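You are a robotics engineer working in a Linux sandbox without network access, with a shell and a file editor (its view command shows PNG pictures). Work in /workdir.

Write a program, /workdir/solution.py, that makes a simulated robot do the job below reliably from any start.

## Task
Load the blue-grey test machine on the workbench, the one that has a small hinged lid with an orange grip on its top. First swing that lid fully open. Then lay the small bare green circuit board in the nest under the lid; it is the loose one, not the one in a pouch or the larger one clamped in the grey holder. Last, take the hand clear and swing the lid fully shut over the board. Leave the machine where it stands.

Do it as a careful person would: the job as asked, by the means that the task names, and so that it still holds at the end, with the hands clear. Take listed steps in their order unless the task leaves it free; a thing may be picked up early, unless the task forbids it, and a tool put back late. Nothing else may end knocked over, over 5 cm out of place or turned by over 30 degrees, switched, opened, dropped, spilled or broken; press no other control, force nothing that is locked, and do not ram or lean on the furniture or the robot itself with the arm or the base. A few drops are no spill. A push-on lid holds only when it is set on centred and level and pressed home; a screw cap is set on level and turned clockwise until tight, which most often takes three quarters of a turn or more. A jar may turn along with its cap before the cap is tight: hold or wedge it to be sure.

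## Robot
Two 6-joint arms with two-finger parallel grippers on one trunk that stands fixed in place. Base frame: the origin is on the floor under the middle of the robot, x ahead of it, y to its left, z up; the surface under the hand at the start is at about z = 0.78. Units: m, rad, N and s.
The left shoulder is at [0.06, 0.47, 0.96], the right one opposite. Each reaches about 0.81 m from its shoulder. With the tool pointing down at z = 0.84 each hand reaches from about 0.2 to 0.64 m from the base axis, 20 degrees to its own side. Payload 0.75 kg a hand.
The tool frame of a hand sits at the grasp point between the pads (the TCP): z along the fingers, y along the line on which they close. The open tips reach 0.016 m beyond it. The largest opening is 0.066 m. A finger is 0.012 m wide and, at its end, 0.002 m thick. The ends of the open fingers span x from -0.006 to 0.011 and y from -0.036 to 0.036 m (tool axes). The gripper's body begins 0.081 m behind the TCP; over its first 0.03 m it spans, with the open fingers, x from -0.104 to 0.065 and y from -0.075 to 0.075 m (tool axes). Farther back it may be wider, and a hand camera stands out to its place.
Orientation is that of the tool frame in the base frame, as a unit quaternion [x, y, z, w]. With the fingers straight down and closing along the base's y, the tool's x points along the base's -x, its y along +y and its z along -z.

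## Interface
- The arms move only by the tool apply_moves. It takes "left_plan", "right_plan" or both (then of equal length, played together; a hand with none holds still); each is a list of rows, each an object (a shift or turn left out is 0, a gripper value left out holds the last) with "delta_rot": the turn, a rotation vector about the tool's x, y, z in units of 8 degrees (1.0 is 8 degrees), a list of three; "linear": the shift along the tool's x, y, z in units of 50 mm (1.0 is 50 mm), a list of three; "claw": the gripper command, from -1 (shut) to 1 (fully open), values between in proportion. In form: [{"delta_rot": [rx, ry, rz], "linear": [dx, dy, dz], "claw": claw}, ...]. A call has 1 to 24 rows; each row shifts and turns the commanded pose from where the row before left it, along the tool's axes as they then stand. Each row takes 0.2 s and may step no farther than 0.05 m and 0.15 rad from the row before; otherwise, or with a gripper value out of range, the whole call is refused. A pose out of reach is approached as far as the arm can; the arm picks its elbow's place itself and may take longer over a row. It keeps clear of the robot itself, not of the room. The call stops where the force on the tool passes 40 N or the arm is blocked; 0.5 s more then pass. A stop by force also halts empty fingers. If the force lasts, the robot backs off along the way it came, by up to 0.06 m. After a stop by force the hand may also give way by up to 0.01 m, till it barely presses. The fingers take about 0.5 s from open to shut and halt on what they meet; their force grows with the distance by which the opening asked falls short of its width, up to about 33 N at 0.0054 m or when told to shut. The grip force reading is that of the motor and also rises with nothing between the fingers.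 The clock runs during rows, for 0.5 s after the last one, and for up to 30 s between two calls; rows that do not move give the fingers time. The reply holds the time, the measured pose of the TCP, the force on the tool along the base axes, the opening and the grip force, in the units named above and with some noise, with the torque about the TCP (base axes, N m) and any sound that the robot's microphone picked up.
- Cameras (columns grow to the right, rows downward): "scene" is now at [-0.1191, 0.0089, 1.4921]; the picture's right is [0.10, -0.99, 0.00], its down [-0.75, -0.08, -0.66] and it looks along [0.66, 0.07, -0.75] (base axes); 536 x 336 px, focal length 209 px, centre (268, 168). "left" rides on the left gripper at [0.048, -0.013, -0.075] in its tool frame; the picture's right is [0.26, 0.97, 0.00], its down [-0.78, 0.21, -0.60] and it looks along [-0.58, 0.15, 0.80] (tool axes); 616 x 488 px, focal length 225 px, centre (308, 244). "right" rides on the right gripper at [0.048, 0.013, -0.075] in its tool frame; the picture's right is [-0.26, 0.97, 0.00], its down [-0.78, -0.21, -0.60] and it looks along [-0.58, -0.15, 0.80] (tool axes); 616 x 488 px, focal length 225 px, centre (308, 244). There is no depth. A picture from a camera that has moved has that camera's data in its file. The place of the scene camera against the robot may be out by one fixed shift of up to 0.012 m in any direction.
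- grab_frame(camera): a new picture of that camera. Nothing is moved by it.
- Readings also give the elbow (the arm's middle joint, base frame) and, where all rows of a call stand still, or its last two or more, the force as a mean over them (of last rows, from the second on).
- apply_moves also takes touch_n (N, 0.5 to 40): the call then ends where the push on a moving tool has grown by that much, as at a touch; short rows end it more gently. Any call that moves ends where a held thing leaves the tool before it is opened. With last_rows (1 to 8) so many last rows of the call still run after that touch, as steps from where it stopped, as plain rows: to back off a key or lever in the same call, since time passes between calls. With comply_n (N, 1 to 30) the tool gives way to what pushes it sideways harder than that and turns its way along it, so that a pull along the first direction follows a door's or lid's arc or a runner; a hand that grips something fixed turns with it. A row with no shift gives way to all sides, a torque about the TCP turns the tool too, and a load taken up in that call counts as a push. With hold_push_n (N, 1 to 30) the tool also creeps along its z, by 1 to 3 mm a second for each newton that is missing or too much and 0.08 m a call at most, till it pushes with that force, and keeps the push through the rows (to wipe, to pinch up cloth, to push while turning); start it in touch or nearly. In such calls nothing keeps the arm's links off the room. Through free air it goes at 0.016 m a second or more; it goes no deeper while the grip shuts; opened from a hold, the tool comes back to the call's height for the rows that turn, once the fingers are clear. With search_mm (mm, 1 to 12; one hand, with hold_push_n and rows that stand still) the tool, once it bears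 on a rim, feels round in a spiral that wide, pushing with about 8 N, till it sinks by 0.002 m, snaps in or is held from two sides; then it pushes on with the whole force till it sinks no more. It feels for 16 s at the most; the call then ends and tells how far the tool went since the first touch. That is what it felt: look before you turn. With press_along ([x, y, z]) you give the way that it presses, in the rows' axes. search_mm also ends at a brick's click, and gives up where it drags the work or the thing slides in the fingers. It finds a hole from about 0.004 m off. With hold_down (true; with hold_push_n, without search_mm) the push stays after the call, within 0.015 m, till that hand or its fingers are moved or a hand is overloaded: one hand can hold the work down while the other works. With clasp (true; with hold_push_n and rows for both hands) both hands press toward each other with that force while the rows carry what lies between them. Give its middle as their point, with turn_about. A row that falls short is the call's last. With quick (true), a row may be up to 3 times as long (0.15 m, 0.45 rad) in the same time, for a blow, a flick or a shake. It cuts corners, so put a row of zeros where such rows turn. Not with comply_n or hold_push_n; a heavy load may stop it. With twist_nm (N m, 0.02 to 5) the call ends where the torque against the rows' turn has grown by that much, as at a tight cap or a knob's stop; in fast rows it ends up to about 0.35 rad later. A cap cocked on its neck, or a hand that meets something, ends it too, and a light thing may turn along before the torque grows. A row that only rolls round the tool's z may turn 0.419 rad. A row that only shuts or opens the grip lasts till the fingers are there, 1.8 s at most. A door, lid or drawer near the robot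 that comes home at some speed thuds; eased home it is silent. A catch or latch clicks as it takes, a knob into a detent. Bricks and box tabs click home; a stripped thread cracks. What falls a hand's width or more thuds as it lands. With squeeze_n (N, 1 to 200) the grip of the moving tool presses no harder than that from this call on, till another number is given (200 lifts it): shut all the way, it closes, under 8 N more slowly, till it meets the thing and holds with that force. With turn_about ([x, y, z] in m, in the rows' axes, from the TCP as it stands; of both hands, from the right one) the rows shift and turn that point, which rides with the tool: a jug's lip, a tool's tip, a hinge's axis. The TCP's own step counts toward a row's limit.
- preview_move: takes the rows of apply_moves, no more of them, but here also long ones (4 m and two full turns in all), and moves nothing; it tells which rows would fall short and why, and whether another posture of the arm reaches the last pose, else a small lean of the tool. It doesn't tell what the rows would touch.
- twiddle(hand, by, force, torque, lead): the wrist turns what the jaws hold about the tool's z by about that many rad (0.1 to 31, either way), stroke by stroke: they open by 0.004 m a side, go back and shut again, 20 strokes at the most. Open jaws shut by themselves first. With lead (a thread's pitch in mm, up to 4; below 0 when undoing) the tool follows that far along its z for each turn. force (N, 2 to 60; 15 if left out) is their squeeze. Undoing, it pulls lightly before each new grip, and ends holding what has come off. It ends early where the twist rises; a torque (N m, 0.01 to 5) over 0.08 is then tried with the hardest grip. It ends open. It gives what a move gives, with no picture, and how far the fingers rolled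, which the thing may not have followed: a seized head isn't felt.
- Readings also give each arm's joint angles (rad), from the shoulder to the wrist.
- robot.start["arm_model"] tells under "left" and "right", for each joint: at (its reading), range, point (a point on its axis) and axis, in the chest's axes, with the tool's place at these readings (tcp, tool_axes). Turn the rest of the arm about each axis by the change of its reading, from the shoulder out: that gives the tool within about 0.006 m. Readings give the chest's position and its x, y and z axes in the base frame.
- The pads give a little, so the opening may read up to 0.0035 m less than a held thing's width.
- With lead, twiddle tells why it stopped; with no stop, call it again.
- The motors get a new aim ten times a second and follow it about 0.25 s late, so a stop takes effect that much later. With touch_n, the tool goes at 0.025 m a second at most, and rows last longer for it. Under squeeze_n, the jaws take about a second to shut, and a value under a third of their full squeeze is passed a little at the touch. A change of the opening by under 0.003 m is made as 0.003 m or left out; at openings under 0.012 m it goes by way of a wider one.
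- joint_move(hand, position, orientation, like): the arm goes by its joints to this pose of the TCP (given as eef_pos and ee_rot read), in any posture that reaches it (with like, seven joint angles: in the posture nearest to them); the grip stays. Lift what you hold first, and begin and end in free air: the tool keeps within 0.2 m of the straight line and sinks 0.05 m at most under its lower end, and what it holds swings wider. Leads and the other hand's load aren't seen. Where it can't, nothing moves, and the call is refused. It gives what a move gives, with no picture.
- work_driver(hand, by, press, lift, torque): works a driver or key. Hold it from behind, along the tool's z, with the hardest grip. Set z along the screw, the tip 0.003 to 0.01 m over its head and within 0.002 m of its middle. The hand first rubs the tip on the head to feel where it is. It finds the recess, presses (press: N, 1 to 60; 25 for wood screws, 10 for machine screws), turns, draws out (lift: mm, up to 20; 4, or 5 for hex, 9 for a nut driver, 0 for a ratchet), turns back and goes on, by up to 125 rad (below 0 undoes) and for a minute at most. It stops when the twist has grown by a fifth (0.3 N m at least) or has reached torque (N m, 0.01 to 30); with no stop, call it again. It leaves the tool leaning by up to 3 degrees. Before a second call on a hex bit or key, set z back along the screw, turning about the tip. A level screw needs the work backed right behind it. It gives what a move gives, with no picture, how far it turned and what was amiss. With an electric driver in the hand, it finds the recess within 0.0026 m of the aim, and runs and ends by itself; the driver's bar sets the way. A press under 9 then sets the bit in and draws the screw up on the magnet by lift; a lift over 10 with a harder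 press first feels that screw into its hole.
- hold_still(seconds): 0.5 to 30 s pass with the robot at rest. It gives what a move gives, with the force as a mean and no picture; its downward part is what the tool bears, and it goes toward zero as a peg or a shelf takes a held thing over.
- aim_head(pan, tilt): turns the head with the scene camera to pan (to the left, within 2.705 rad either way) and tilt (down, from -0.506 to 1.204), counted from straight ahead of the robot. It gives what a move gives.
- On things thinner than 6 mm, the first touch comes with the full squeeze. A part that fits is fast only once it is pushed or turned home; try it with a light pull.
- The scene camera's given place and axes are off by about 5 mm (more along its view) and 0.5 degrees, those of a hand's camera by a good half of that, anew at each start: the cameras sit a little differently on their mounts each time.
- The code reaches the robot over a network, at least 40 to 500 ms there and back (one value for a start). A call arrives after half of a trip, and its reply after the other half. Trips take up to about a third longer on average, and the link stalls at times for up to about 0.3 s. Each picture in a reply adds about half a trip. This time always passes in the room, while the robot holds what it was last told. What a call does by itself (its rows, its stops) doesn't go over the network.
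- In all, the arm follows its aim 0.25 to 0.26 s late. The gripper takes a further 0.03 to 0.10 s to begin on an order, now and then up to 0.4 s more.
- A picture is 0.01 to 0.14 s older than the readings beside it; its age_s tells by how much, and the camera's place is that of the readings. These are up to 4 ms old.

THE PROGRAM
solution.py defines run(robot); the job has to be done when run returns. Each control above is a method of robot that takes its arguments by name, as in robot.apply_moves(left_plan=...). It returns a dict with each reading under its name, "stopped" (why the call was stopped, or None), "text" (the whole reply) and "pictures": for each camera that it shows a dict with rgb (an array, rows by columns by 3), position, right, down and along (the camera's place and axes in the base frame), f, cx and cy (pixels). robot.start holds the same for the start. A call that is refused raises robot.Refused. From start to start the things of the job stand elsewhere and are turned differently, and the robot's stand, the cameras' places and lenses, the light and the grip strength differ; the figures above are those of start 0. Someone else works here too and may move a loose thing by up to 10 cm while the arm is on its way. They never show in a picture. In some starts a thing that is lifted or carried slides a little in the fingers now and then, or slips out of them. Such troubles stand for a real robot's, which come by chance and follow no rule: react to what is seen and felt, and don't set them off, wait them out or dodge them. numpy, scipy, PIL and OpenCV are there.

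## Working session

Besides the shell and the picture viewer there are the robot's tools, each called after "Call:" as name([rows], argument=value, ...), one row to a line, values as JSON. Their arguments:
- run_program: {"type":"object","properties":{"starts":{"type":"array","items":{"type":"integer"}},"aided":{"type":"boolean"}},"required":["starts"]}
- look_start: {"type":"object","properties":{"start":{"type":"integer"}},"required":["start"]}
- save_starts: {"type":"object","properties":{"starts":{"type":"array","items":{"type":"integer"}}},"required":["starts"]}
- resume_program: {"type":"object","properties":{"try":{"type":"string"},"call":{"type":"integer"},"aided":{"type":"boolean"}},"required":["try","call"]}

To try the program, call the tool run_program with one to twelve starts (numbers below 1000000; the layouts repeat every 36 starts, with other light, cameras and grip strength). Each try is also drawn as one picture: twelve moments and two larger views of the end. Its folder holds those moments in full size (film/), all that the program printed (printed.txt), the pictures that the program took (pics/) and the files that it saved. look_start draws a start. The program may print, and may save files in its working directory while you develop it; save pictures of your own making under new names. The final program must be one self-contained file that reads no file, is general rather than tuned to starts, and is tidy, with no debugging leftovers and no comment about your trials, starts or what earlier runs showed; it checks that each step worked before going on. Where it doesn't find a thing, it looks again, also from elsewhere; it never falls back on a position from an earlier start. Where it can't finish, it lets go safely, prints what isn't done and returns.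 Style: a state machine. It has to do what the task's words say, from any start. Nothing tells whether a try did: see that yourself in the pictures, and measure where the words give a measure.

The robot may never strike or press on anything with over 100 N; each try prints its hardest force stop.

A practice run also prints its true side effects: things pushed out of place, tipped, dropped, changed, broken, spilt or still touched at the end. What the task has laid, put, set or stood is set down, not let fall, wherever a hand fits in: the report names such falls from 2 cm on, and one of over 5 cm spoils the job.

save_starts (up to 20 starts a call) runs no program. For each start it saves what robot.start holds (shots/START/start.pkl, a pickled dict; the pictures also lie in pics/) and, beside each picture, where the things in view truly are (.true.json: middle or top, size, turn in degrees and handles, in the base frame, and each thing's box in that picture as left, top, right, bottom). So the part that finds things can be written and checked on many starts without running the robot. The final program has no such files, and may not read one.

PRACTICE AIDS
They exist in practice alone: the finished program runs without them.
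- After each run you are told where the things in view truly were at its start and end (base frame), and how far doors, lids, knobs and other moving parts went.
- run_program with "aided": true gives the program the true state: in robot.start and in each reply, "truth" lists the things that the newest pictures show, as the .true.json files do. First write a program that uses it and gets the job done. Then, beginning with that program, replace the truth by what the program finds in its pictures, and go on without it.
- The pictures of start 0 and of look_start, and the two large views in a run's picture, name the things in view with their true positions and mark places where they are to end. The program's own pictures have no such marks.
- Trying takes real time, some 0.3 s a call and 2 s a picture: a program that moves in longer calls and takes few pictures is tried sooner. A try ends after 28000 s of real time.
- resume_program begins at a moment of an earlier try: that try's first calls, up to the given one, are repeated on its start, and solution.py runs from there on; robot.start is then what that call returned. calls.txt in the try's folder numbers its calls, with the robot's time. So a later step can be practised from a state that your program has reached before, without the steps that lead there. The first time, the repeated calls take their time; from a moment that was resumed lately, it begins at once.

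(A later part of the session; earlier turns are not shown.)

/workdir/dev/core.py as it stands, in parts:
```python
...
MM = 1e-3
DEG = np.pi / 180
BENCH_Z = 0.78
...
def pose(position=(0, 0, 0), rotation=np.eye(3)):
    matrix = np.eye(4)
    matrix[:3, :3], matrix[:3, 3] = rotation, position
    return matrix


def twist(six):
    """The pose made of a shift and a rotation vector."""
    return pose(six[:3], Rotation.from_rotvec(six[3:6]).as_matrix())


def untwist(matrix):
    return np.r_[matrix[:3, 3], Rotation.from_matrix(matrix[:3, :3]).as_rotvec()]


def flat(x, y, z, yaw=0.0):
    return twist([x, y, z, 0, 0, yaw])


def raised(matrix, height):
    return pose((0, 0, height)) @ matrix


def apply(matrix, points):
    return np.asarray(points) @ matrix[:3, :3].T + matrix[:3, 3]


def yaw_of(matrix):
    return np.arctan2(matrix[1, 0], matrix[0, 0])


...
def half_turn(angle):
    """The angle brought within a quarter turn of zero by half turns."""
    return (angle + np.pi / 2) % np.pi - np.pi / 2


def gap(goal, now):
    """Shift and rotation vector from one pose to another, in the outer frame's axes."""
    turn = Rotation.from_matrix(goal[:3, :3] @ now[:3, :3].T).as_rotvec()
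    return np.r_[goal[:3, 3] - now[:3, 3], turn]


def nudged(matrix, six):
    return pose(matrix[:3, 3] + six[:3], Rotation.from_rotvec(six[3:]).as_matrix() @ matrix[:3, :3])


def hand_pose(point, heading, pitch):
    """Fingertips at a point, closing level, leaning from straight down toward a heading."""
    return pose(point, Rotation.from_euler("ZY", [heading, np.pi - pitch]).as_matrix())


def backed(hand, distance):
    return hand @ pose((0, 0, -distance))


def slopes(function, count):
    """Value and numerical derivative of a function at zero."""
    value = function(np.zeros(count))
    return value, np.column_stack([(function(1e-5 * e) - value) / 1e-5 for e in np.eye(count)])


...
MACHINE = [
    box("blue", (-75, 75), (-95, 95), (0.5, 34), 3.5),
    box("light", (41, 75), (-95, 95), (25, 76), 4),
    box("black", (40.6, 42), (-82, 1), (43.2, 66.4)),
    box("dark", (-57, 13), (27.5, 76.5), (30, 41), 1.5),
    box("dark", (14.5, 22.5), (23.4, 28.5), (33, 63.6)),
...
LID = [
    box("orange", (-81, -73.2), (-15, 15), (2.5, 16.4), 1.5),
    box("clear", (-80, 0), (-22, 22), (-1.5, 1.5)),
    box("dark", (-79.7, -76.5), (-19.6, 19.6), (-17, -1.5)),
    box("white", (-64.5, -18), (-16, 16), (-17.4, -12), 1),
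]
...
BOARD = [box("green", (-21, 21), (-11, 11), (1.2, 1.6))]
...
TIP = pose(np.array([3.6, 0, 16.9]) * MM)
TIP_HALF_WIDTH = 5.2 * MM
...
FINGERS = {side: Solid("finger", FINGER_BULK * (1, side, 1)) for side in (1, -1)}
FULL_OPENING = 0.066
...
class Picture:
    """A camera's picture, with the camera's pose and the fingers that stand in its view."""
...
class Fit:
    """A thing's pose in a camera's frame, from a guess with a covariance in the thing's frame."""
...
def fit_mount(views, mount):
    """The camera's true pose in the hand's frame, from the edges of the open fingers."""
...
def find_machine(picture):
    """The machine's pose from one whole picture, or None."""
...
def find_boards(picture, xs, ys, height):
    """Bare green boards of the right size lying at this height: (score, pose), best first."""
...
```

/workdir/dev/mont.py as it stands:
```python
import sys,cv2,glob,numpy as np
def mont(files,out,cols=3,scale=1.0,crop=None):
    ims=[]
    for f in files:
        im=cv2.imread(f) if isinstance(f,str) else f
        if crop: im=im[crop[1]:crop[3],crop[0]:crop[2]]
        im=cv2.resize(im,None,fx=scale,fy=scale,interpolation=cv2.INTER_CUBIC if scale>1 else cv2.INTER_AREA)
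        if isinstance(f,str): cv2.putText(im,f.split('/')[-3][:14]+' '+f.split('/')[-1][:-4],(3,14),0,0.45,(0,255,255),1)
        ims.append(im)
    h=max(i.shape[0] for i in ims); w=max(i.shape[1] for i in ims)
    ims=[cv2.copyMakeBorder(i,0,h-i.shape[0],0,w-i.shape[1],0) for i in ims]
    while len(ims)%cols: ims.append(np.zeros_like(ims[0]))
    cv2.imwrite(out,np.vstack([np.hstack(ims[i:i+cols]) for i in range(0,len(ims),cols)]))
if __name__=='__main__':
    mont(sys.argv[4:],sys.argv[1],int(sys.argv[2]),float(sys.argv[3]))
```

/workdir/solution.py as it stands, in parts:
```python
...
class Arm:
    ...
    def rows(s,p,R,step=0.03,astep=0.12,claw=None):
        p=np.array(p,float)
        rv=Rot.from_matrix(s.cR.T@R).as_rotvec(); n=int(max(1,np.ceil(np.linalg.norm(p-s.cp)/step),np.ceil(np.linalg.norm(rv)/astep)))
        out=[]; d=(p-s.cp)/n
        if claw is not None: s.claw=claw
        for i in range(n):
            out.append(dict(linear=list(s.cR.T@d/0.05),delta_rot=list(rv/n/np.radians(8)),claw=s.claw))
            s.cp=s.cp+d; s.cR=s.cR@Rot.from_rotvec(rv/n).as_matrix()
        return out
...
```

View /workdir/start0/pics/000_scene.png

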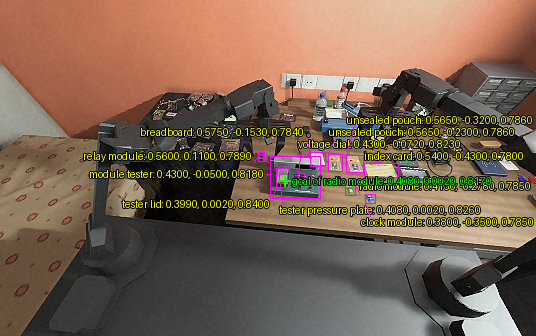

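```bash
cd /workdir; P=runs/008_start7/pics; python3 dev/mont.py v/re0.png 3 1.0 $P/000_right.png $P/004_left.png $P/006_left.png $P/026_left.png $P/031_left.png $P/034_left.png; python3 - <<'E'
import pickle,numpy as np
d=pickle.load(open('shots/7/start.pkl','rb'))
print({k:v for k,v in d.items() if k not in('pictures','text','arm_model')})
import pprint; pprint.pprint(d['arm_model'],width=200)
print({k:v for k,v in d['pictures']['left'].items() if k!='rgb'})
E
```

```text
{'stopped': None, 'time': 0.0, 'left_eef_pos': [0.3737, 0.1869, 1.0235], 'left_ee_rot': [0.001, 1.0, 0.003, -0.005], 'left_wrist_force': [-0.6, 0.8, -0.1], 'left_torque': [-0.01, 0.0, 0.01], 'left_grip_width': 0.0661, 'left_gripper_force': 0.0, 'left_joint angles': [0.733, 0.227, 0.0, 1.396, 0.002, 1.532, 0.731], 'left_elbow': [0.1529, 0.386, 1.2391], 'right_eef_pos': [0.3156, -0.1608, 1.065], 'right_ee_rot': [0.0, 1.0, -0.004, -0.004], 'right_wrist_force': [-0.3, 0.5, -0.2], 'right_torque': [0.0, 0.01, 0.0], 'right_grip_width': 0.0661, 'right_gripper_force': 0.2, 'right_joint angles': [0.88, 0.15, 0.0, 1.363, 0.002, 1.641, 0.878], 'right_elbow': [0.126, -0.39, 1.2479], 'chest position': [-0.0, 0.0001, 0.96], 'chest axes': [[1.0, -0.0002, 0.0], [0.0002, 1.0, 0.0], [0.0, 0.0, 1.0]], 'head pan, tilt': [-0.054, 1.073]}
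{'left': {'at': [0.73356, 0.22637, 0.0, 1.39661, 0.00157, 1.5317, 0.73059],
          'axis': [[0.0, 0.0, -1.0], [0.6695, 0.7428, 0.0], [0.0, 0.0, 0.0], [0.6695, 0.7428, 0.0], [-0.7418, 0.6686, 0.0521], [0.6694, 0.7429, -0.0016], [0.0108, -0.0076, 0.9999]],
          'point': [[0.06, 0.47, -0.048], [0.06, 0.47, 0.0], [0.06, 0.47, 0.0], [0.1531, 0.3861, 0.279], [0.3015, 0.2524, 0.2686], [0.3757, 0.1855, 0.2633], [0.3745, 0.1863, 0.1586]],
          'range': [[-3.05433, 3.05433], [-1.81514, 1.22173], [0.0, 0.0], [0.03491, 3.10669], [-3.05433, 3.05433], [-1.8326, 2.19911], [-3.05433, 3.05433]],
          'slides': [False, False, False, False, False, False, False],
          'tcp': [0.3736, 0.187, 0.0636],
          'tool_axes': [[-0.9999, 0.002, 0.01], [0.0021, 1.0, 0.0076], [-0.01, 0.0076, -0.9999]]},
 'right': {'at': [0.8793, 0.15097, 0.0, 1.36258, 0.0014, 1.64009, 0.87825],
           'axis': [[0.0, 0.0, 1.0], [-0.7703, 0.6377, 0.0], [0.0, 0.0, 0.0], [-0.7703, 0.6377, 0.0], [0.6367, 0.769, 0.0573], [-0.7703, 0.6376, 0.0013], [-0.0087, -0.0084, -0.9999]],
           'point': [[0.06, -0.47, -0.0481], [0.06, -0.47, 0.0], [0.06, -0.47, 0.0], [0.1263, -0.3899, 0.2876], [0.2536, -0.2361, 0.2991], [0.3173, -0.1592, 0.3048], [0.3164, -0.1601, 0.2001]],
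           'range': [[-3.05433, 3.05433], [-1.81514, 1.22173], [0.0, 0.0], [0.03491, 3.10669], [-3.05433, 3.05433], [-1.8326, 2.19911], [-3.05433, 3.05433]],
           'slides': [False, False, False, False, False, False, False],
           'tcp': [0.3157, -0.1609, 0.1051],
           'tool_axes': [[-1.0, -0.0003, 0.0079], [-0.0003, 1.0, -0.0084], [-0.0079, -0.0084, -0.9999]]}}
{'position': array([0.3258, 0.1739, 1.0988]), 'right': array([-0.2537,  0.9672,  0.0101]), 'down': array([0.7817, 0.1989, 0.591 ]), 'along': array([ 0.5696,  0.1577, -0.8066]), 'f': 225.0, 'cx': 308.0, 'cy': 244.0, 'age_s': 0.037}
```

View /workdir/v/re0.png

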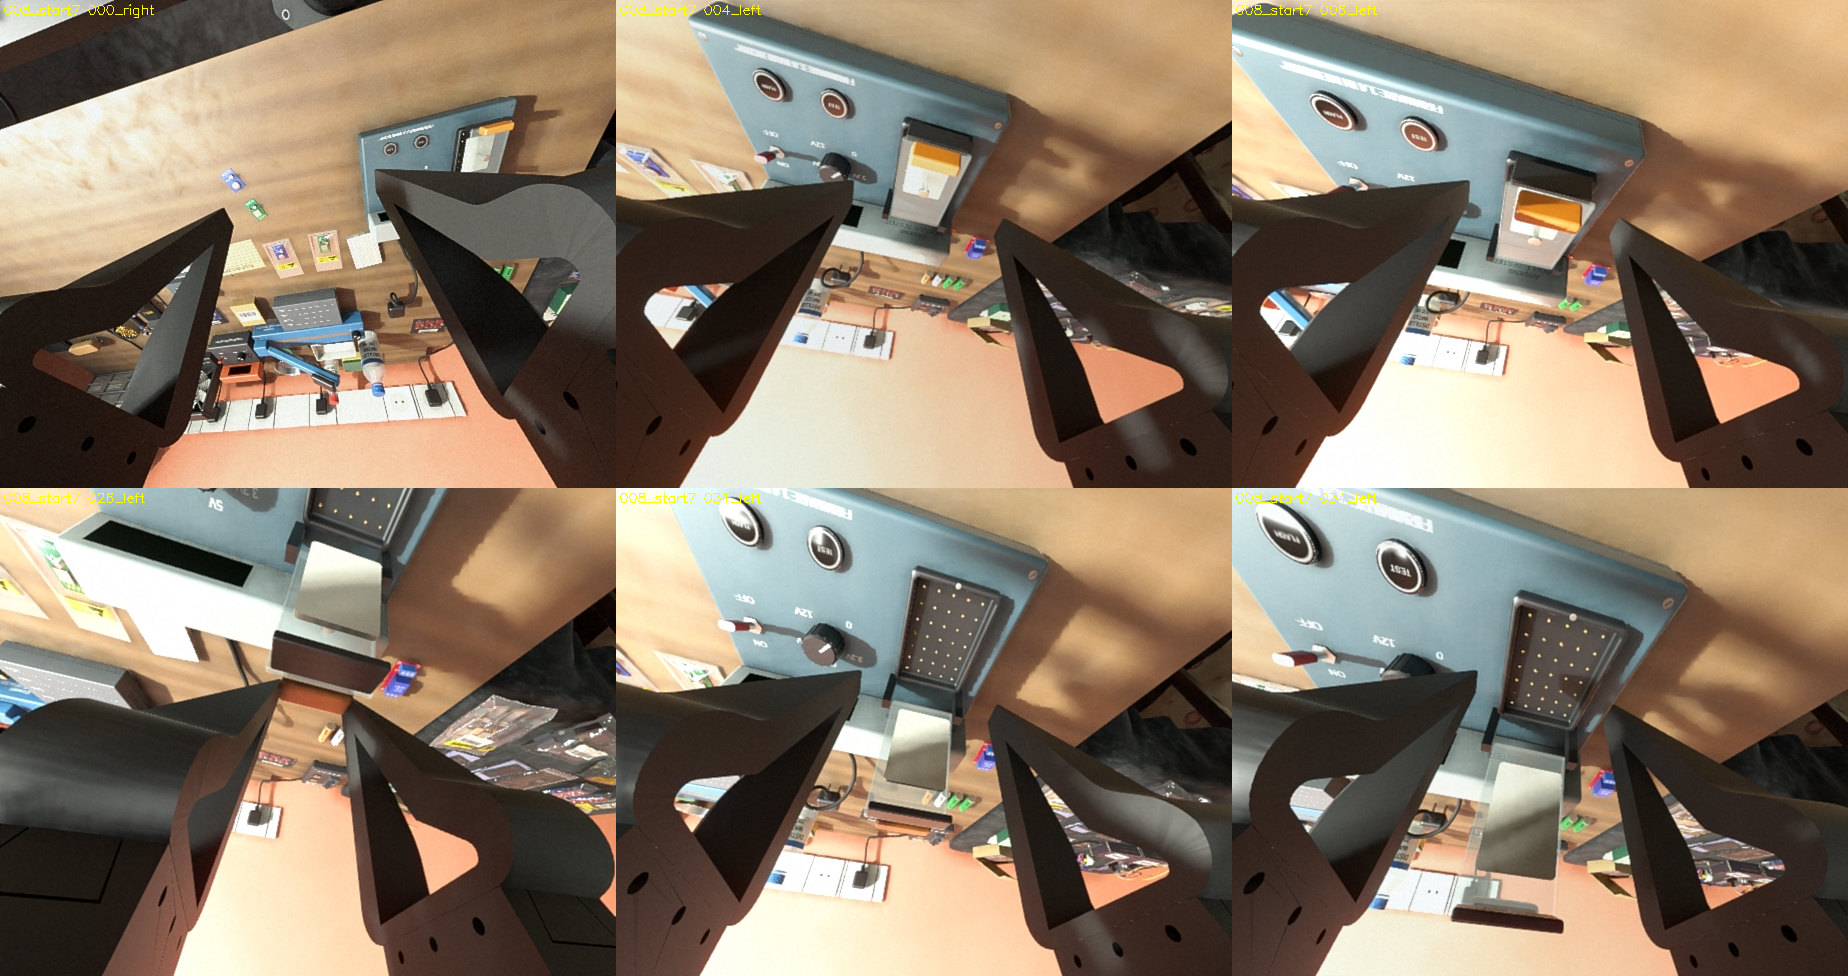

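```bash
cd /workdir; cat >> dev/core.py <<'E'


# ---------------------------------------------------------------------------- arms

REACH = 0.59
HAND_LENGTH = 0.216

# How far an aim must lie ahead of a joint for it to move down or up against friction and weight.
LEADS = np.array([(-3, -24, -6, 0, -6, -5), (2.5, 13, 4, 7, 4, 2)]) * 1e-3

# A reading's error is made of offsets at the joints, in the base's axes and in the hand's axes.
ERROR_DOUBT = np.r_[np.array([8, 10, 10, 20, 20, 20]) * 1e-3,
                    [10 * MM] * 2, 4 * MM, [0.5 * DEG] * 2, 1.2 * DEG, [2 * MM] * 3, [1.2 * DEG] * 3]
ERROR_DRIFT = np.r_[np.array([3, 3, 3, 8, 8, 8]) * 1e-3,
                    [1.5 * MM] * 3, [0.3 * DEG] * 3, [0.5 * MM] * 3, [0.2 * DEG] * 3]


class Trouble(Exception):
    """A step that did not go as planned."""


class Arm:
    """An arm with its hand camera. Poses are those of the fingertips, as they are thought to be."""

    def __init__(self, robot, side):
        self.robot, self.side = robot, side
        start = robot.start
        model = start["arm_model"][side]
        chest = pose(start["chest position"], np.transpose(start["chest axes"]))
        real = norm(model["axis"], axis=1) > 0.5
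        self.axes = np.array(model["axis"])[real] @ chest[:3, :3].T
        self.axes /= norm(self.axes, axis=1)[:, None]
        self.points = apply(chest, np.array(model["point"])[real])
        self.shoulder = self.points[1]
        self.inward = -np.sign(self.shoulder[1])
        self.joints = self.first_joints = np.array(model["at"])[real]
        turn = Rotation.from_matrix(np.transpose(model["tool_axes"])).as_matrix()
        self.first_hand = chest @ pose(model["tcp"], turn) @ TIP
        self.error, self.doubt = np.zeros(18), np.diag(ERROR_DOUBT ** 2)
        self.leads, self.rising = LEADS.copy(), np.zeros(6, int)
        self.note(start)
        self.command = self.read
        self.given_mount = inv(self.read) @ Picture(start["pictures"][side]).camera
        self.mount, self.mount_share = self.given_mount, 0.0

    def note(self, reply):
        turn = Rotation.from_quat(reply[f"{self.side}_ee_rot"]).as_matrix()
        self.read = pose(reply[f"{self.side}_eef_pos"], turn) @ TIP
        self.opening = reply[f"{self.side}_grip_width"]
        self.joints = self.solve(self.read, self.joints, np.zeros(18))

    def forward(self, joints, error):
        """The hand's pose, and how it changes with the joints and the other parts of the error."""
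        moved, lines = np.eye(4), []
        turns = Rotation.from_rotvec(self.axes * (joints - self.first_joints)[:, None]).as_matrix()
        for axis, point, turn in zip(self.axes, self.points, turns):
            lines.append((moved[:3, :3] @ axis, apply(moved, point)))
            moved = moved @ pose(point - turn @ point, turn)
        hand = moved @ self.first_hand
        axes, points = np.swapaxes(lines, 0, 1)
        jacobian = np.hstack([np.vstack([np.cross(axes, hand[:3, 3] - points).T, axes.T]),
                              np.eye(6), np.kron(np.eye(2), hand[:3, :3])])
        return nudged(hand, jacobian @ error), jacobian

    def solve(self, goal, joints, error):
        for _ in range(40):
            hand, jacobian = self.forward(joints, error)
            miss, jacobian = gap(goal, hand), jacobian[:, :6]
            if np.abs(miss).max() < 2e-5:
                return joints
            step = np.linalg.solve(jacobian.T @ jacobian + 1e-6 * np.eye(6), jacobian.T @ miss)
            joints = joints + step * min(1, 0.2 / np.abs(step).max())
        raise Trouble(f"the {self.side} arm can't reach the pose")

    @property
    def hand(self):
        return self.forward(self.joints, self.error)[0]

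    def reaches(self, *hands):
        offset = (self.hand - self.read)[:3, 3] + self.shoulder
        return all(0.25 < norm(backed(hand, HAND_LENGTH)[:3, 3] - offset) < REACH for hand in hands)

    def stance(self, point, heading, pitch):
        """The hand's pose at a point with the least pitch, from the given one on, that reaches."""
        for more in np.arange(0, 36, 2) * DEG:
            hand = hand_pose(point, heading, pitch + more)
            if self.reaches(hand):
                return hand
        raise Trouble(f"the place is out of the {self.side} arm's reach")

    def rows_to(self, hand):
        rows = []
        while True:
            way = untwist(TIP @ inv(self.command) @ hand @ inv(TIP))
            share = 1 / max(1, norm(way[:3]) / 0.048, norm(way[3:]) / 0.145)
            rows.append({"linear": list(way[:3] * share / 0.05),
                         "delta_rot": list(way[3:] * share / (8 * DEG))})
            self.command = self.command @ inv(TIP) @ twist(way * share) @ TIP
            if share == 1:
                return rows

    def send(self, rows, **options):
        for first in range(0, len(rows), 24):
            reply = self.robot.apply_moves(**{f"{self.side}_plan": rows[first:first + 24]}, **options)
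            self.note(reply)
            if reply["stopped"]:
                self.command = self.read
                raise Trouble(f"the {self.side} arm was stopped: {reply['stopped']}")

    def push(self, *goals, step=0.01):
        """Aim along straight lines through the goals; gives the joints' lag at the end."""
        hand, joints, path = self.hand, self.joints, []
        for goal in goals:
            way = gap(goal, hand)
            count = int(max(norm(way[:3]), norm(way[3:]) / 5) / step) + 1
            for index in range(1, count + 1):
                joints = self.solve(nudged(hand, way * index / count), joints, self.error)
                path.append(joints)
            hand = goal
        rows, last = [], self.joints
        for joints in path:
            moving = np.abs(joints - last) > 0.7e-3
            self.rising = np.where(moving, joints > last, self.rising)
            last = np.where(moving, joints, last)
            rows += self.rows_to(self.forward(joints + self.leads[self.rising, range(6)], np.zeros(18))[0])
        self.doubt += np.diag(ERROR_DRIFT ** 2) * (0.05 + norm(joints - self.joints))
        self.send(rows)
        return joints - self.joints

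    def move(self, *goals, step=0.025, within=None):
        """Move through free air, learning the joints' friction, and settle on the last goal."""
        for _ in range(3):
            lag = self.push(*goals, step=step)
            self.leads[self.rising, range(6)] += 0.6 * lag.clip(-0.008, 0.008)
            goals = goals[-1:]
            if within is None or norm(gap(goals[0], self.hand)[:3]) < within:
                return

    def set_down(self, goal):
        """Lower the hand to a pose on a surface, and on until the surface holds it back."""
        for depth in np.arange(3, 16, 2.5) * MM:
            self.push(raised(goal, -depth), step=0.006)
            if self.hand[2, 3] > goal[2, 3] - depth + 2.5 * MM:
                return
        raise Trouble("no surface was felt")

    def open(self, opening):
        if abs(opening - self.opening) > 2 * MM:
            self.send([{"claw": min(2 * opening / FULL_OPENING - 1, 1)}] * 2, squeeze_n=200)

    def shut(self, squeeze):
        self.send([{"claw": -1}] * 3, squeeze_n=squeeze)

    def rise(self, height):
        if self.hand[2, 3] < height:
            self.move(raised(self.hand, height - self.hand[2, 3]))

    def look(self):
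        picture = Picture(self.robot.grab_frame(camera=self.side)["pictures"][self.side])
        self.read = picture.camera @ inv(self.given_mount)
        self.joints = self.solve(self.read, self.joints, np.zeros(18))
        if self.mount_share < 0.85 and self.opening > FULL_OPENING - MM:
            mount, share = fit_mount([(picture, self.opening)], self.given_mount)
            if share > max(self.mount_share, 0.5):
                self.mount, self.mount_share = mount, share
        picture.camera = self.hand @ self.mount
        picture.fingers = [(solid, inv(self.mount) @ pose((0, side * self.opening / 2, 0)))
                           for side, solid in FINGERS.items()]
        return picture

    def sight(self, picture, place, doubt, parts, **lid):
        """Fit a thing near its supposed place. A good fit corrects the arm and gives the place."""
        hand, jacobian = self.forward(self.joints, self.error)
        _, effect = slopes(lambda x: untwist(inv(place) @ hand @ inv(nudged(hand, x)) @ place), 6)
        effect = effect @ jacobian
        doubt = effect @ self.doubt @ effect.T + np.diag(np.square(doubt))
        fit = Fit(picture, parts, inv(picture.camera) @ place, doubt, **lid)
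        if fit.count < 25 or fit.share < 0.5:
            return None, fit
        gain = self.doubt @ effect.T @ inv(doubt)
        self.error = self.error + gain @ untwist(inv(fit.guess) @ fit.place)
        self.doubt = self.doubt - gain @ (doubt - fit.left_doubt) @ gain.T
        picture.camera = self.hand @ self.mount
        return picture.camera @ fit.place, fit
E
cat > dev/wrap.py <<'E'


# ================= development wrapper (not part of the final program)
import pickle as _pickle, time as _time, traceback as _tb
np.set_printoptions(precision=1, suppress=True, linewidth=200)
_LOG = []
_T = {}
def _mm(v): return np.round(np.r_[np.array(v[:3]) * 1000, np.array(v[3:]) / DEG], 1)
def _truth(r):
    t = r.get('truth')
    if isinstance(t, dict): t = t['things']
    for x in t or []: _T[x['name']] = x
    return {x['name']: x for x in t or []}
class _Robot:
    def __init__(s, r): s.r = r; s.start = r.start; s.Refused = r.Refused; s.n = 0; s.t = 0; _truth(r.start)
    def __getattr__(s, name):
        f = getattr(s.r, name)
        def g(**kw):
            r = f(**kw); s.n += 1; s.t = r.get('time', s.t)
            extra = [l for l in r['text'].split('\n') if l and not l.startswith(('left', 'right', 'chest', 'head', 'time'))] if name != 'grab_frame' else []
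            if extra: print('      text:', extra)
            t = _truth(r)
            if name == 'grab_frame' and t:
                b = t.get('radio module'); l = t.get('tester lid')
                print('      TRUE', 'board %s yaw %s tilt %s' % (b['centre'], b['yaw'] + 90, b['tilt']) if b else '', 'lid %s' % l['now'] if l else '')
            s.last = r
            return r
        return g
def _patch(cls, name):
    def deco(f):
        old = getattr(cls, name)
        setattr(cls, name, lambda self, *a, **k: f(old, self, *a, **k))
    return deco
@_patch(Arm, 'push')
def _(old, s, *goals, **k):
    lag = old(s, *goals, **k)
    print(f'   [{s.robot.n} t{s.robot.t}] {s.side} -> {goals[-1][:3,3]*1000} miss {-_mm(gap(goals[-1], s.hand))} w {s.opening*1000:.1f} F {s.robot.last[s.side+"_wrist_force"]}')
    return lag
@_patch(Arm, 'shut')
def _(old, s, q):
    old(s, q); print(f'   [{s.robot.n}] {s.side} shut {q}: w {s.opening*1000:.1f} force {s.robot.last[s.side+"_gripper_force"]}')
@_patch(Arm, 'look')
def _(old, s):
    m = s.mount_share; p = old(s); p.n = s.robot.n; p.side = s.side
    if s.mount_share != m: print(f'   mount {s.side} share {s.mount_share:.2f}', _mm(untwist(inv(s.given_mount) @ s.mount)))
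    _LOG.append(dict(kind='look', n=p.n, side=s.side, camera=p.camera, read=s.read, joints=s.joints, mount=s.mount, opening=s.opening, truth=dict(_T)))
    return p
@_patch(Arm, 'sight')
def _(old, s, picture, place, *a, **k):
    h = s.hand; t = _time.process_time(); out = old(s, picture, place, *a, **k); fit = out[1]
    print(f'   [{picture.n}] sight {s.side} {"machine" if fit.hinged else "board"} share {fit.share:.2f} n {fit.count} lid {fit.angle/DEG:.1f} innov {_mm(untwist(inv(fit.guess) @ fit.place))} dhand {_mm(gap(s.hand, h))} err {_mm(gap(s.hand, s.read))}',
          '' if out[0] is None else f'at {out[0][:3,3]*1000} yaw {yaw_of(out[0])/DEG:.1f}', f'{_time.process_time()-t:.1f}s')
    return out
_fit_init = Fit.__init__
def _init(s, picture, *a, **k):
    _fit_init(s, picture, *a, **k)
    _LOG.append(dict(kind='fit', n=getattr(picture, 'n', -1), side=getattr(picture, 'side', 'scene'), machine=bool(s.hinged), guess=s.guess, place=s.place, angle=s.angle, doubt=s.doubt, share=s.share, count=s.count, fingers=[(f.shade, (f.corners * 1000).tolist(), p) for f, p in picture.fingers]))
Fit.__init__ = _init
_run = run
def run(robot):
    try: _run(_Robot(robot))
    except Exception: print(_tb.format_exc())
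    _pickle.dump(_LOG, open('log.pkl', 'wb'))
E
cat > dev/e5.py <<'E'


def run(robot):
    L, R = Arm(robot, 'left'), Arm(robot, 'right')
    M = find_machine(Picture(robot.start['pictures']['scene']))
    print('machine', M[:3, 3] * 1000, yaw_of(M) / DEG)
    MD = [0.5 * MM] * 3 + [0.2 * DEG] * 3
    BD = [6 * MM] * 2 + [0.3 * MM] + [0.2 * DEG] * 2 + [8 * DEG]
    L.move(hand_pose((0.27, 0.33, 1.0), 0, 0))
    R.move(R.stance(apply(M, (-0.06, -0.17, 0.13)), 60 * DEG, 0))
    p = R.look(); R.sight(p, M, MD, MACHINE, hinged=LID)
    p = R.look(); R.sight(p, M, MD, MACHINE, hinged=LID)
    b = _T['radio module']; B = flat(*b['centre'][:2], BENCH_Z, (b['yaw'] + 90) * DEG)
    for h in (0.12, 0.07, 0.03, 0.015):
        heading = 30 * DEG + half_turn(yaw_of(B) - 30 * DEG)
        R.move(hand_pose(B[:3, 3] + (0, 0, h), heading, 0), within=1.5 * MM)
        if h < 0.05: R.open(0.04)
        p = R.look()
        s = np.arange(-0.12, 0.12, 0.0015)
        c = find_boards(p, B[0, 3] + s, B[1, 3] + s, BENCH_Z); print('cands', [(round(a, 3), x[:2, 3] * 1000, round(yaw_of(x) / DEG)) for a, x in c])
        B, fit = R.sight(p, c[0][1], BD, BOARD)
    heading = 30 * DEG + half_turn(yaw_of(B) - 30 * DEG)
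    G = hand_pose([*B[:2, 3], BENCH_Z], heading, 0)
    R.set_down(G); p = R.look(); R.sight(p, B, BD, BOARD)
    R.shut(14); R.look()
    R.move(raised(G, 0.025), step=0.01); R.look()
    S = hand_pose(apply(M, (-0.125, -M[1, 3], 0)), 0, 0)
    R.move(hand_pose([S[0, 3], G[1, 3], BENCH_Z + 0.025], heading, 0), raised(S, 0.025)); p = R.look(); R.sight(p, M, MD, MACHINE, hinged=LID)
    R.move(raised(S, 0.012), within=1.5 * MM)
    R.set_down(S); R.look(); R.open(0.036); R.look(); R.move(raised(S, 0.05)); R.look()
    R.move(raised(S, 0.12), hand_pose((0.27, -0.33, 1.0), 0, 0))
    L.move(L.stance(apply(M, (-0.055, 0.052, 0.14)), 0, 15 * DEG))
    p = L.look(); L.sight(p, M, MD, MACHINE, hinged=LID)
    B = flat(*S[:2, 3], BENCH_Z)
    for h in (0.1, 0.05, 0.02):
        L.move(backed(hand_pose(B[:3, 3], half_turn(yaw_of(B)), 22 * DEG), h), within=1.5 * MM)
        if h < 0.06: L.open(0.04)
        p = L.look(); L.sight(p, M, MD, MACHINE, hinged=LID)
        s = np.arange(-0.12, 0.12, 0.0015)
        c = find_boards(p, B[0, 3] + s, B[1, 3] + s, BENCH_Z); print('cands', [(round(a, 3), x[:2, 3] * 1000, round(yaw_of(x) / DEG)) for a, x in c])
        B, fit = L.sight(p, c[0][1], BD, BOARD)
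    G = hand_pose([*B[:2, 3], BENCH_Z], half_turn(yaw_of(B)), 22 * DEG) @ pose((-TIP_HALF_WIDTH, 0, 0))
    L.move(raised(G, 0.012), within=1.5 * MM)
    L.set_down(G); L.look(); L.shut(14); L.look()
    L.move(raised(G, 0.03), step=0.01); L.look()
    L.set_down(G); L.open(0.032); L.look(); L.move(raised(G, 0.05)); L.look()
E
cat > dev/mk.sh <<'E'
#!/bin/sh
cd /workdir; cat dev/core.py $1 dev/wrap.py > solution.py; python3 -m py_compile solution.py
E
chmod +x dev/mk.sh; dev/mk.sh dev/e5.py
```

```text
(no output)
```

Call:
run_program(starts=[7], aided=true)

```text
start 7: the program ran to its end; ended at 66 s after 62 calls; force stops 0; side effects: none; picture: runs/009_start7/film.png
truly, at the start (base frame, m): tester lid middle [0.399, 0.052, 0.84], turned to -0.0 degrees (shut 0.0, open 95.0); radio module middle [0.44, -0.283, 0.785], turned -71.0 degrees; tester nest top [0.408, 0.052, 0.817], turned -90.0 degrees; tester pressure plate middle [0.408, 0.052, 0.826], slid to -0.0 (shut 0.0, open 0.012); flash button middle [0.378, -0.058, 0.816], slid to -0.0 (shut 0.0, open 0.002); tester power switch middle [0.428, -0.072, 0.828], turned to -0.0 degrees (shut 0.0, open 50.0); test button middle [0.378, -0.018, 0.816], slid to -0.0 (shut 0.0, open 0.002); module tester middle [0.43, 0.0, 0.818], turned -90.0 degrees; voltage dial middle [0.43, -0.022, 0.823], turned to 0.0 degrees (shut 0.0, open 270.0); relay module middle [0.56, 0.16, 0.789], turned -85.0 degrees; relay module middle [0.55, 0.1, 0.789], turned -102.0 degrees; clock module middle [0.38, -0.3, 0.785], turned -70.0 degrees; wifi board multipack middle [0.601, 0.319, 0.791], turned -90.0 degrees; unsealed pouch middle [0.565, -0.18, 0.786], turned -92.0 degrees; unsealed pouch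 middle [0.565, -0.27, 0.786], turned -87.0 degrees; breadboard middle [0.575, -0.103, 0.784], turned -83.0 degrees
truly, at the end (base frame, m): tester lid middle [0.399, 0.052, 0.84], turned to -0.0 degrees (shut 0.0, open 95.0); radio module middle [0.307, -0.003, 0.785], turned -90.0 degrees; tester nest top [0.408, 0.052, 0.817], turned -90.0 degrees; test button middle [0.378, -0.018, 0.816], slid to -0.0 (shut 0.0, open 0.002); flash button middle [0.378, -0.058, 0.816], slid to -0.0 (shut 0.0, open 0.002); tester pressure plate middle [0.408, 0.052, 0.826], slid to -0.0 (shut 0.0, open 0.012); voltage dial middle [0.43, -0.022, 0.823], turned to 0.0 degrees (shut 0.0, open 270.0); module tester middle [0.43, 0.0, 0.818], turned -90.0 degrees; clock module middle [0.38, -0.3, 0.785], turned -70.0 degrees; breadboard middle [0.575, -0.103, 0.784], turned -83.0 degrees; relay module middle [0.56, 0.16, 0.789], turned -85.0 degrees; unsealed pouch middle [0.565, -0.18, 0.786], turned -92.0 degrees; module tester cord middle [0.632, -0.036, 0.809]; index card middle [0.54, -0.38, 0.78], turned -87.0 degrees; unsealed pouch middle [0.565, -0.27, 0.786], turned -87.0 degrees; solvent tray middle [0.52, -0.514, 0.79], turned -90.0 degrees
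truly, parts that move: tester lid turns from 0 (shut) to 95 (open) degrees: -0 at the start, -0 to -0 on the way, -0 at the end; tester pressure plate slides from 0 (shut) to 12 (open) mm: -0 at the start, -0 to -0 on the way, -0 at the end; flash button slides from 0 (shut) to 2 (open) mm: -0 at the start, -0 to -0 on the way, -0 at the end; tester power switch turns from 0 (shut) to 50 (open) degrees: -0 at the start, -0 to -0 on the way, -0 at the end; test button slides from 0 (shut) to 2 (open) mm: -0 at the start, -0 to -0 on the way, -0 at the end; voltage dial turns from 0 (shut) to 270 (open) degrees: 0 at the start, 0 to 0 on the way, 0 at the end; small carton flap turns from 0 (shut) to 88 (open) degrees: 0 at the start, 0 to 0 on the way, 0 at the end
4 780.1] yaw -0.7 0.1s
   [43 t48.7] left -> [279.2   0.6 826.4] miss [ 0.6  0.6  2.2  0.2 -0.2  0.2] w 66.1 F [0.5, -5.0, 5.4]
   [44 t49.5] left -> [279.2   0.6 826.4] miss [ 0.6  0.3 -1.3 -0.  -0.2 -0.2] w 66.1 F [1.2, -6.6, 5.4]
      TRUE board [0.307, -0.001, 0.785] yaw 0.0 tilt 0 lid -0.0
   [46] sight left machine share 0.84 n 186 lid -0.0 innov [ 0.9 -1.1 -0.3 -0.3  0.1 -0.2] dhand [-0.9  0.4  0.1  0.3 -0.1  0.2] err [-14.3   0.6  -4.2   0.1   1.4  -0.9] at [423.2   1.1 779.9] yaw -0.2 0.2s
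cands [(np.float32(0.165), array([299.5,   0.4]), 6)]
   [46] sight left board share 0.96 n 110 lid 0.0 innov [-2.9  0.   0.4  0.   0.1 -6.4] dhand [ 0.1  0.1 -0.4  0.  -0.1 -0. ] err [-14.2   0.7  -4.6   0.1   1.3  -0.9] at [296.8   0.2 780.1] yaw -0.4 0.1s
   [47 t52.3] left -> [289.3   0.3 798.6] miss [ 0.1  2.4 -1.   0.6  0.2  0.2] w 40.0 F [-6.4, 16.9, 3.0]
   [48 t53.2] left -> [289.3   0.3 798.6] miss [ 0.8 -0.5 -0.6 -0.1 -0.3  0.2] w 40.0 F [4.2, -13.5, -3.8]
      TRUE board [0.307, -0.001, 0.785] yaw 0.0 tilt 0 lid -0.0
   [49] sight left machine share 0.86 n 169 lid -0.0 innov [ 1.  -0.4 -0.4 -0.1  0.  -0.2] dhand [-0.8  0.   0.3  0.1 -0.   0.1] err [-14.9   0.8  -4.3   0.1   1.2  -0.7] at [423.2   1.1 779.9] yaw -0.2 0.2s
cands [(np.float32(0.162), array([298.3,   0.2]), -6)]
   [49] sight left board share 0.95 n 110 lid 0.0 innov [-2.6 -0.8  0.3  0.   0.   5.6] dhand [ 0.1  0.1 -0.2  0.  -0.  -0. ] err [-14.8   0.9  -4.5   0.1   1.2  -0.7] at [295.7  -0.3 780.1] yaw -0.4 0.1s
   [50 t54.6] left -> [300.5  -0.3 793.9] miss [-0.4  1.8 -1.1  0.1  0.1 -0.1] w 40.0 F [-8.3, 19.0, 4.3]
   [51 t55.4] left -> [300.5  -0.3 793.9] miss [ 0.9  1.1 -0.5  0.3  0.   0. ] w 40.0 F [-7.1, 20.4, 2.5]
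   [52 t56.6] left -> [300.5  -0.3 778.9] miss [ 1.4  0.2  2.7 -0.1 -0.3  0.1] w 40.3 F [1.4, -4.7, 8.5]
      TRUE board [0.307, -0.001, 0.785] yaw 0.0 tilt 0 lid -0.0
   [54] left shut 14: w 21.3 force 11.6
      TRUE board [0.308, 0.0, 0.785] yaw 0.0 tilt 1 lid -0.0
   [56 t61.3] left -> [300.5  -0.3 811.9] miss [-1.   2.8 -8.6  0.9  0.4 -0.1] w 21.3 F [-0.8, 2.8, -8.8]
      TRUE board [0.305, 0.001, 0.807] yaw 0.0 tilt 0 lid -0.0
   [58 t62.9] left -> [300.5  -0.3 778.9] miss [ 1.2 -1.6  2.7 -0.  -0.3 -0.3] w 21.3 F [3.0, -7.6, 7.5]
      TRUE board [0.307, -0.003, 0.785] yaw 0.0 tilt 0 lid -0.0
   [61 t65.8] left -> [300.5  -0.3 831.9] miss [-0.6 -0.3 -4.3  0.5  0.2 -0.1] w 32.2 F [-0.6, 3.1, -10.0]
      TRUE board [0.307, -0.003, 0.785] yaw 0.0 tilt 0 lid -0.0
```

```bash
cd /workdir; head -62 runs/009_start7/printed.txt | grep -v TRUE | cut -c1-230; ls runs/009_start7/pics | grep png | tr '\n' ' '
```

```text
machine [423.    1.1 780. ] -0.18591359298478888
   [1 t3.6] left -> [ 270.  330. 1000.] miss [-0.3 -1.   5.4 -0.7 -0.8 -0.3] w 66.1 F [10.9, -8.0, 4.6]
   [2 t5.9] right -> [ 362.5 -168.7  910. ] miss [ 1.7 -0.1  0.3  0.2  0.1  0. ] w 66.1 F [1.3, 1.6, 5.5]
   mount right share 0.84 [3.1 1.8 2.1 0.  0.1 0.1]
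   [3] sight right machine share 0.85 n 312 lid -0.0 innov [ 8.9 -2.4  0.1  0.1  1.  -1.3] dhand [-7.3  1.4 -0.7 -0.1 -1.   1.3] err [-7.3  1.4 -0.7 -0.1 -1.   1.3] at [423.1   1.3 780.1] yaw -0.2 0.3s
   [4] sight right machine share 0.86 n 314 lid -0.0 innov [ 0.   0.1  0.1 -0.   0.   0. ] dhand [-0.1 -0.  -0.1 -0.  -0.  -0. ] err [-7.4  1.4 -0.8 -0.1 -1.   1.3] at [423.    1.1 780.1] yaw -0.2 0.4s
   [5 t8.7] right -> [ 440. -283.  900.] miss [-3.4  2.5  0.1  0.4  0.7  0.2] w 66.1 F [-12.9, -5.4, -1.7]
   [6 t9.5] right -> [ 440. -283.  900.] miss [-0.7  1.7  0.4  0.5  0.3  0.1] w 66.1 F [-10.3, -4.6, 0.0]
   [7 t10.2] right -> [ 440. -283.  900.] miss [ 0.8  0.8 -0.2  0.3 -0.1 -0.2] w 66.1 F [15.6, 7.3, -0.5]
   mount right share 1.00 [3.1 1.8 2.2 0.  0.1 0.1]
cands [(np.float32(0.204), array([ 432.5, -281.5]), 18), (np.float32(0.044), array([ 515. , -182.5]), 18), (np.float32(0.036), array([ 546.5, -170.5]), 78), (np.float32(0.026), array([ 398. , -284.5]), 6), (np.float32(0.025), arra
   [8] sight right board share 0.99 n 110 lid 0.0 innov [-1.3  0.1  1.4 -0.   0.   1.3] dhand [ 0.1 -0.1 -1.3  0.  -0.  -0. ] err [-7.1  1.4 -2.2 -0.6 -0.8  1.3] at [ 431.3 -281.9  780. ] yaw 19.3 0.1s
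   [9 t11.7] right -> [ 431.3 -281.9  850. ] miss [ 0.9  0.2  0.6 -0.3  0.1 -0.2] w 66.1 F [2.9, -0.3, 5.0]
cands [(np.float32(0.216), array([ 431.3, -281.9]), 18), (np.float32(0.036), array([ 521.3, -176.9]), -54), (np.float32(0.033), array([ 464.3, -274.4]), 6), (np.float32(0.027), array([ 399.8, -293.9]), 18)]
   [10] sight right board share 0.98 n 110 lid 0.0 innov [-0.1  0.1 -0.5  0.   0.1  1.2] dhand [ 0.1  0.1  0.5  0.  -0.1 -0. ] err [-7.1  1.5 -1.6 -0.6 -0.9  1.3] at [ 431.4 -281.7  780. ] yaw 19.2 0.1s
   [11 t13.2] right -> [ 431.4 -281.7  810. ] miss [-1.1  0.9  0.7  0.1  0.3  0.1] w 66.1 F [2.8, 1.5, 4.4]
   [12 t13.9] right -> [ 431.4 -281.7  810. ] miss [-0.5  0.3 -1.2  0.2  0.1  0.4] w 66.1 F [1.6, 1.4, 4.7]
cands [(np.float32(0.078), array([ 456.9, -329.7]), 18)]
   [14] sight right board share 0.93 n 46 lid 0.0 innov [-0.4 -0.9 -0.3  0.1 -0.  -6.7] dhand [-0.   0.2  0.2 -0.1 -0.   0.1] err [-7.3  1.7 -1.4 -0.7 -0.9  1.4] at [ 456.9 -330.6  780. ] yaw 11.4 0.1s
   [15 t16.7] right -> [ 456.9 -330.6  795. ] miss [-0.3  4.8  0.3  0.7 -0.1 -0.2] w 40.0 F [-13.0, -4.6, 3.8]
   [16 t17.5] right -> [ 456.9 -330.6  795. ] miss [-1.   1.2 -1.2  0.4  0.4 -0.3] w 40.0 F [1.5, 1.0, 4.0]
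   [17 t18.2] right -> [ 456.9 -330.6  795. ] miss [-1.9 -0.8 -2.4 -0.2  0.3 -0.1] w 40.0 F [10.8, 3.3, -6.0]
cands [(np.float32(0.186), array([ 458.4, -330.6]), 6), (np.float32(0.026), array([ 491.4, -323.1]), 18)]
   [18] sight right board share 0.96 n 110 lid 0.0 innov [-0.5  0.  -1.3 -0.1 -0.2  5.2] dhand [ 0.2  0.1  1.3  0.   0.2 -0.1] err [-7.   1.9 -0.1 -0.7 -0.6  1.3] at [ 458.1 -330.4  780. ] yaw 11.1 0.1s
   [19 t19.9] right -> [ 458.1 -330.4  777. ] miss [-1.1 -0.5  2.1 -0.1 -0.  -0. ] w 40.0 F [-1.7, -0.7, 10.3]
   [20 t20.7] right -> [ 458.1 -330.4  774.5] miss [-1.  -0.3  4.6  0.   0.1 -0.2] w 40.6 F [-18.2, -7.8, 12.4]
   [21] sight right board share 0.93 n 110 lid 0.0 innov [ 0.4 -0.1 -0.3  0.1 -0.1 -0.1] dhand [-0.1 -0.   0.3 -0.1  0.1  0. ] err [-7.1  1.9  0.2 -0.8 -0.5  1.3] at [ 458.3 -330.4  779.9] yaw 11.1 0.1s
   [22] right shut 14: w 21.3 force 12.5
   [24 t24.6] right -> [ 458.1 -330.4  805. ] miss [-0.9 -0.2 -0.5  0.1 -0.   0.1] w 21.3 F [0.0, -0.7, -9.7]
   [26 t29.7] right -> [298.    0.4 805. ] miss [ 4.6 -2.   0.7 -0.3 -1.  -0.2] w 21.3 F [-9.1, -16.3, 1.3]
   [27] sight right machine share 0.62 n 117 lid 0.0 innov [-0.6 -0.7 -0.2 -0.6  0.3  0.3] dhand [ 0.5  1.1 -0.4  0.6 -0.3 -0.3] err [-7.   2.6 -0.1 -0.2 -0.7  1. ] at [423.    1.1 780. ] yaw -0.2 0.2s
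   [28 t30.7] right -> [298.    0.4 792. ] miss [ 3.9  0.6 -0.1  0.1 -0.9  0.1] w 21.3 F [-5.3, -12.7, 1.7]
   [29 t31.5] right -> [298.    0.4 792. ] miss [ 2.  -1.1 -0.7 -0.4 -0.6  0.2] w 21.3 F [7.2, 13.5, -3.2]
   [30 t32.2] right -> [298.    0.4 792. ] miss [-0.1 -1.9 -1.6 -0.4  0.2  0.2] w 21.3 F [-0.8, 1.8, -4.8]
   [31 t33.4] right -> [298.    0.4 777. ] miss [ 1.2  0.3  4.1  0.1 -0.2 -0.3] w 21.3 F [0.8, -0.2, 11.8]
   [35 t36.8] right -> [298.    0.4 830. ] miss [ 2.7 -1.1 -2.4 -0.5 -0.5  0. ] w 36.4 F [-0.3, -0.4, -7.4]
   [37 t40.9] right -> [ 270. -330. 1000.] miss [ 0.5  2.1  3.3  1.1 -0.7  0.3] w 36.4 F [9.8, 6.9, 1.0]
   [38 t44.0] left -> [368.2  53.3 920. ] miss [-1.2  1.2 -2.3  0.5  0.3  0.1] w 66.1 F [-11.3, 18.1, -4.7]
   mount left share 0.84 [-1.7 -2.1  2.2  0.1 -0.1 -0.3]
   [39] sight left machine share 0.79 n 383 lid -0.0 innov [14.3  5.6  1.8  1.1 -1.3  1. ] dhand [-10.2  -2.   -1.4  -1.    1.3  -1. ] err [-10.2  -2.   -1.4  -1.    1.3  -1. ] at [423.1   0.9 779.6] yaw -0.2 0.4s
   [40 t46.1] left -> [260.6   0.4 872.7] miss [ 1.3 -2.  -0.1 -0.2 -0.3 -0. ] w 66.1 F [-1.9, 6.6, 2.6]
   [41 t46.9] left -> [260.6   0.4 872.7] miss [ 0.8 -1.  -0.6 -0.1 -0.5  0.1] w 66.1 F [4.2, -14.5, 0.6]
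   [42] sight left machine share 0.86 n 332 lid -0.0 innov [ 3.5 -0.6  2.3 -0.6 -0.1  0.3] dhand [-3.2  0.4 -1.9  0.5  0.1 -0.2] err [-13.7  -0.   -3.9  -0.2   1.6  -1.2] at [423.2   1.  780.1] yaw -0.2 0.3s
cands [(np.float32(0.155), array([299.5,   0.4]), 6)]
   [42] sight left board share 0.97 n 110 lid 0.0 innov [-1.8  0.1  0.5  0.   0.1 -6.7] dhand [ 0.1  0.1 -0.5  0.  -0.1 -0. ] err [-13.6   0.1  -4.4  -0.2   1.5  -1.2] at [298.    0.4 780.1] yaw -0.7 0.1s
   [43 t48.7] left -> [279.2   0.6 826.4] miss [ 0.6  0.6  2.2  0.2 -0.2  0.2] w 66.1 F [0.5, -5.0, 5.4]
   [44 t49.5] left -> [279.2   0.6 826.4] miss [ 0.6  0.3 -1.3 -0.  -0.2 -0.2] w 66.1 F [1.2, -6.6, 5.4]
000_left.png 000_right.png 000_scene.png 004_right.png 005_right.png 009_right.png 012_right.png 016_right.png 021_right.png 024_right.png 027_right.png 029_right.png 032_right.png 037_right.png 040_right.png 042_right.png 046_left.png 050_left.png 054_left.png 058_left.png 062_left.png 065_left.png 067_left.png 070_left.png 073_left.png 
```

```bash
cd /workdir; P=runs/009_start7/pics; python3 dev/mont.py v/re0.png 3 1.0 $P/004_right.png $P/009_right.png $P/016_right.png $P/021_right.png $P/029_right.png $P/032_right.png $P/054_left.png $P/062_left.png $P/067_left.png; python3 - <<'E'
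import sys; sys.path.insert(0,'dev')
from mont import mont
P='runs/009_start7/pics/'
mont([P+x+'.png' for x in '021_right 024_right 027_right 029_right 058_left 062_left 065_left 067_left'.split()],'v/re1.png',4,2.4,(210,100,410,280))
E
```

```text
(no output)
```

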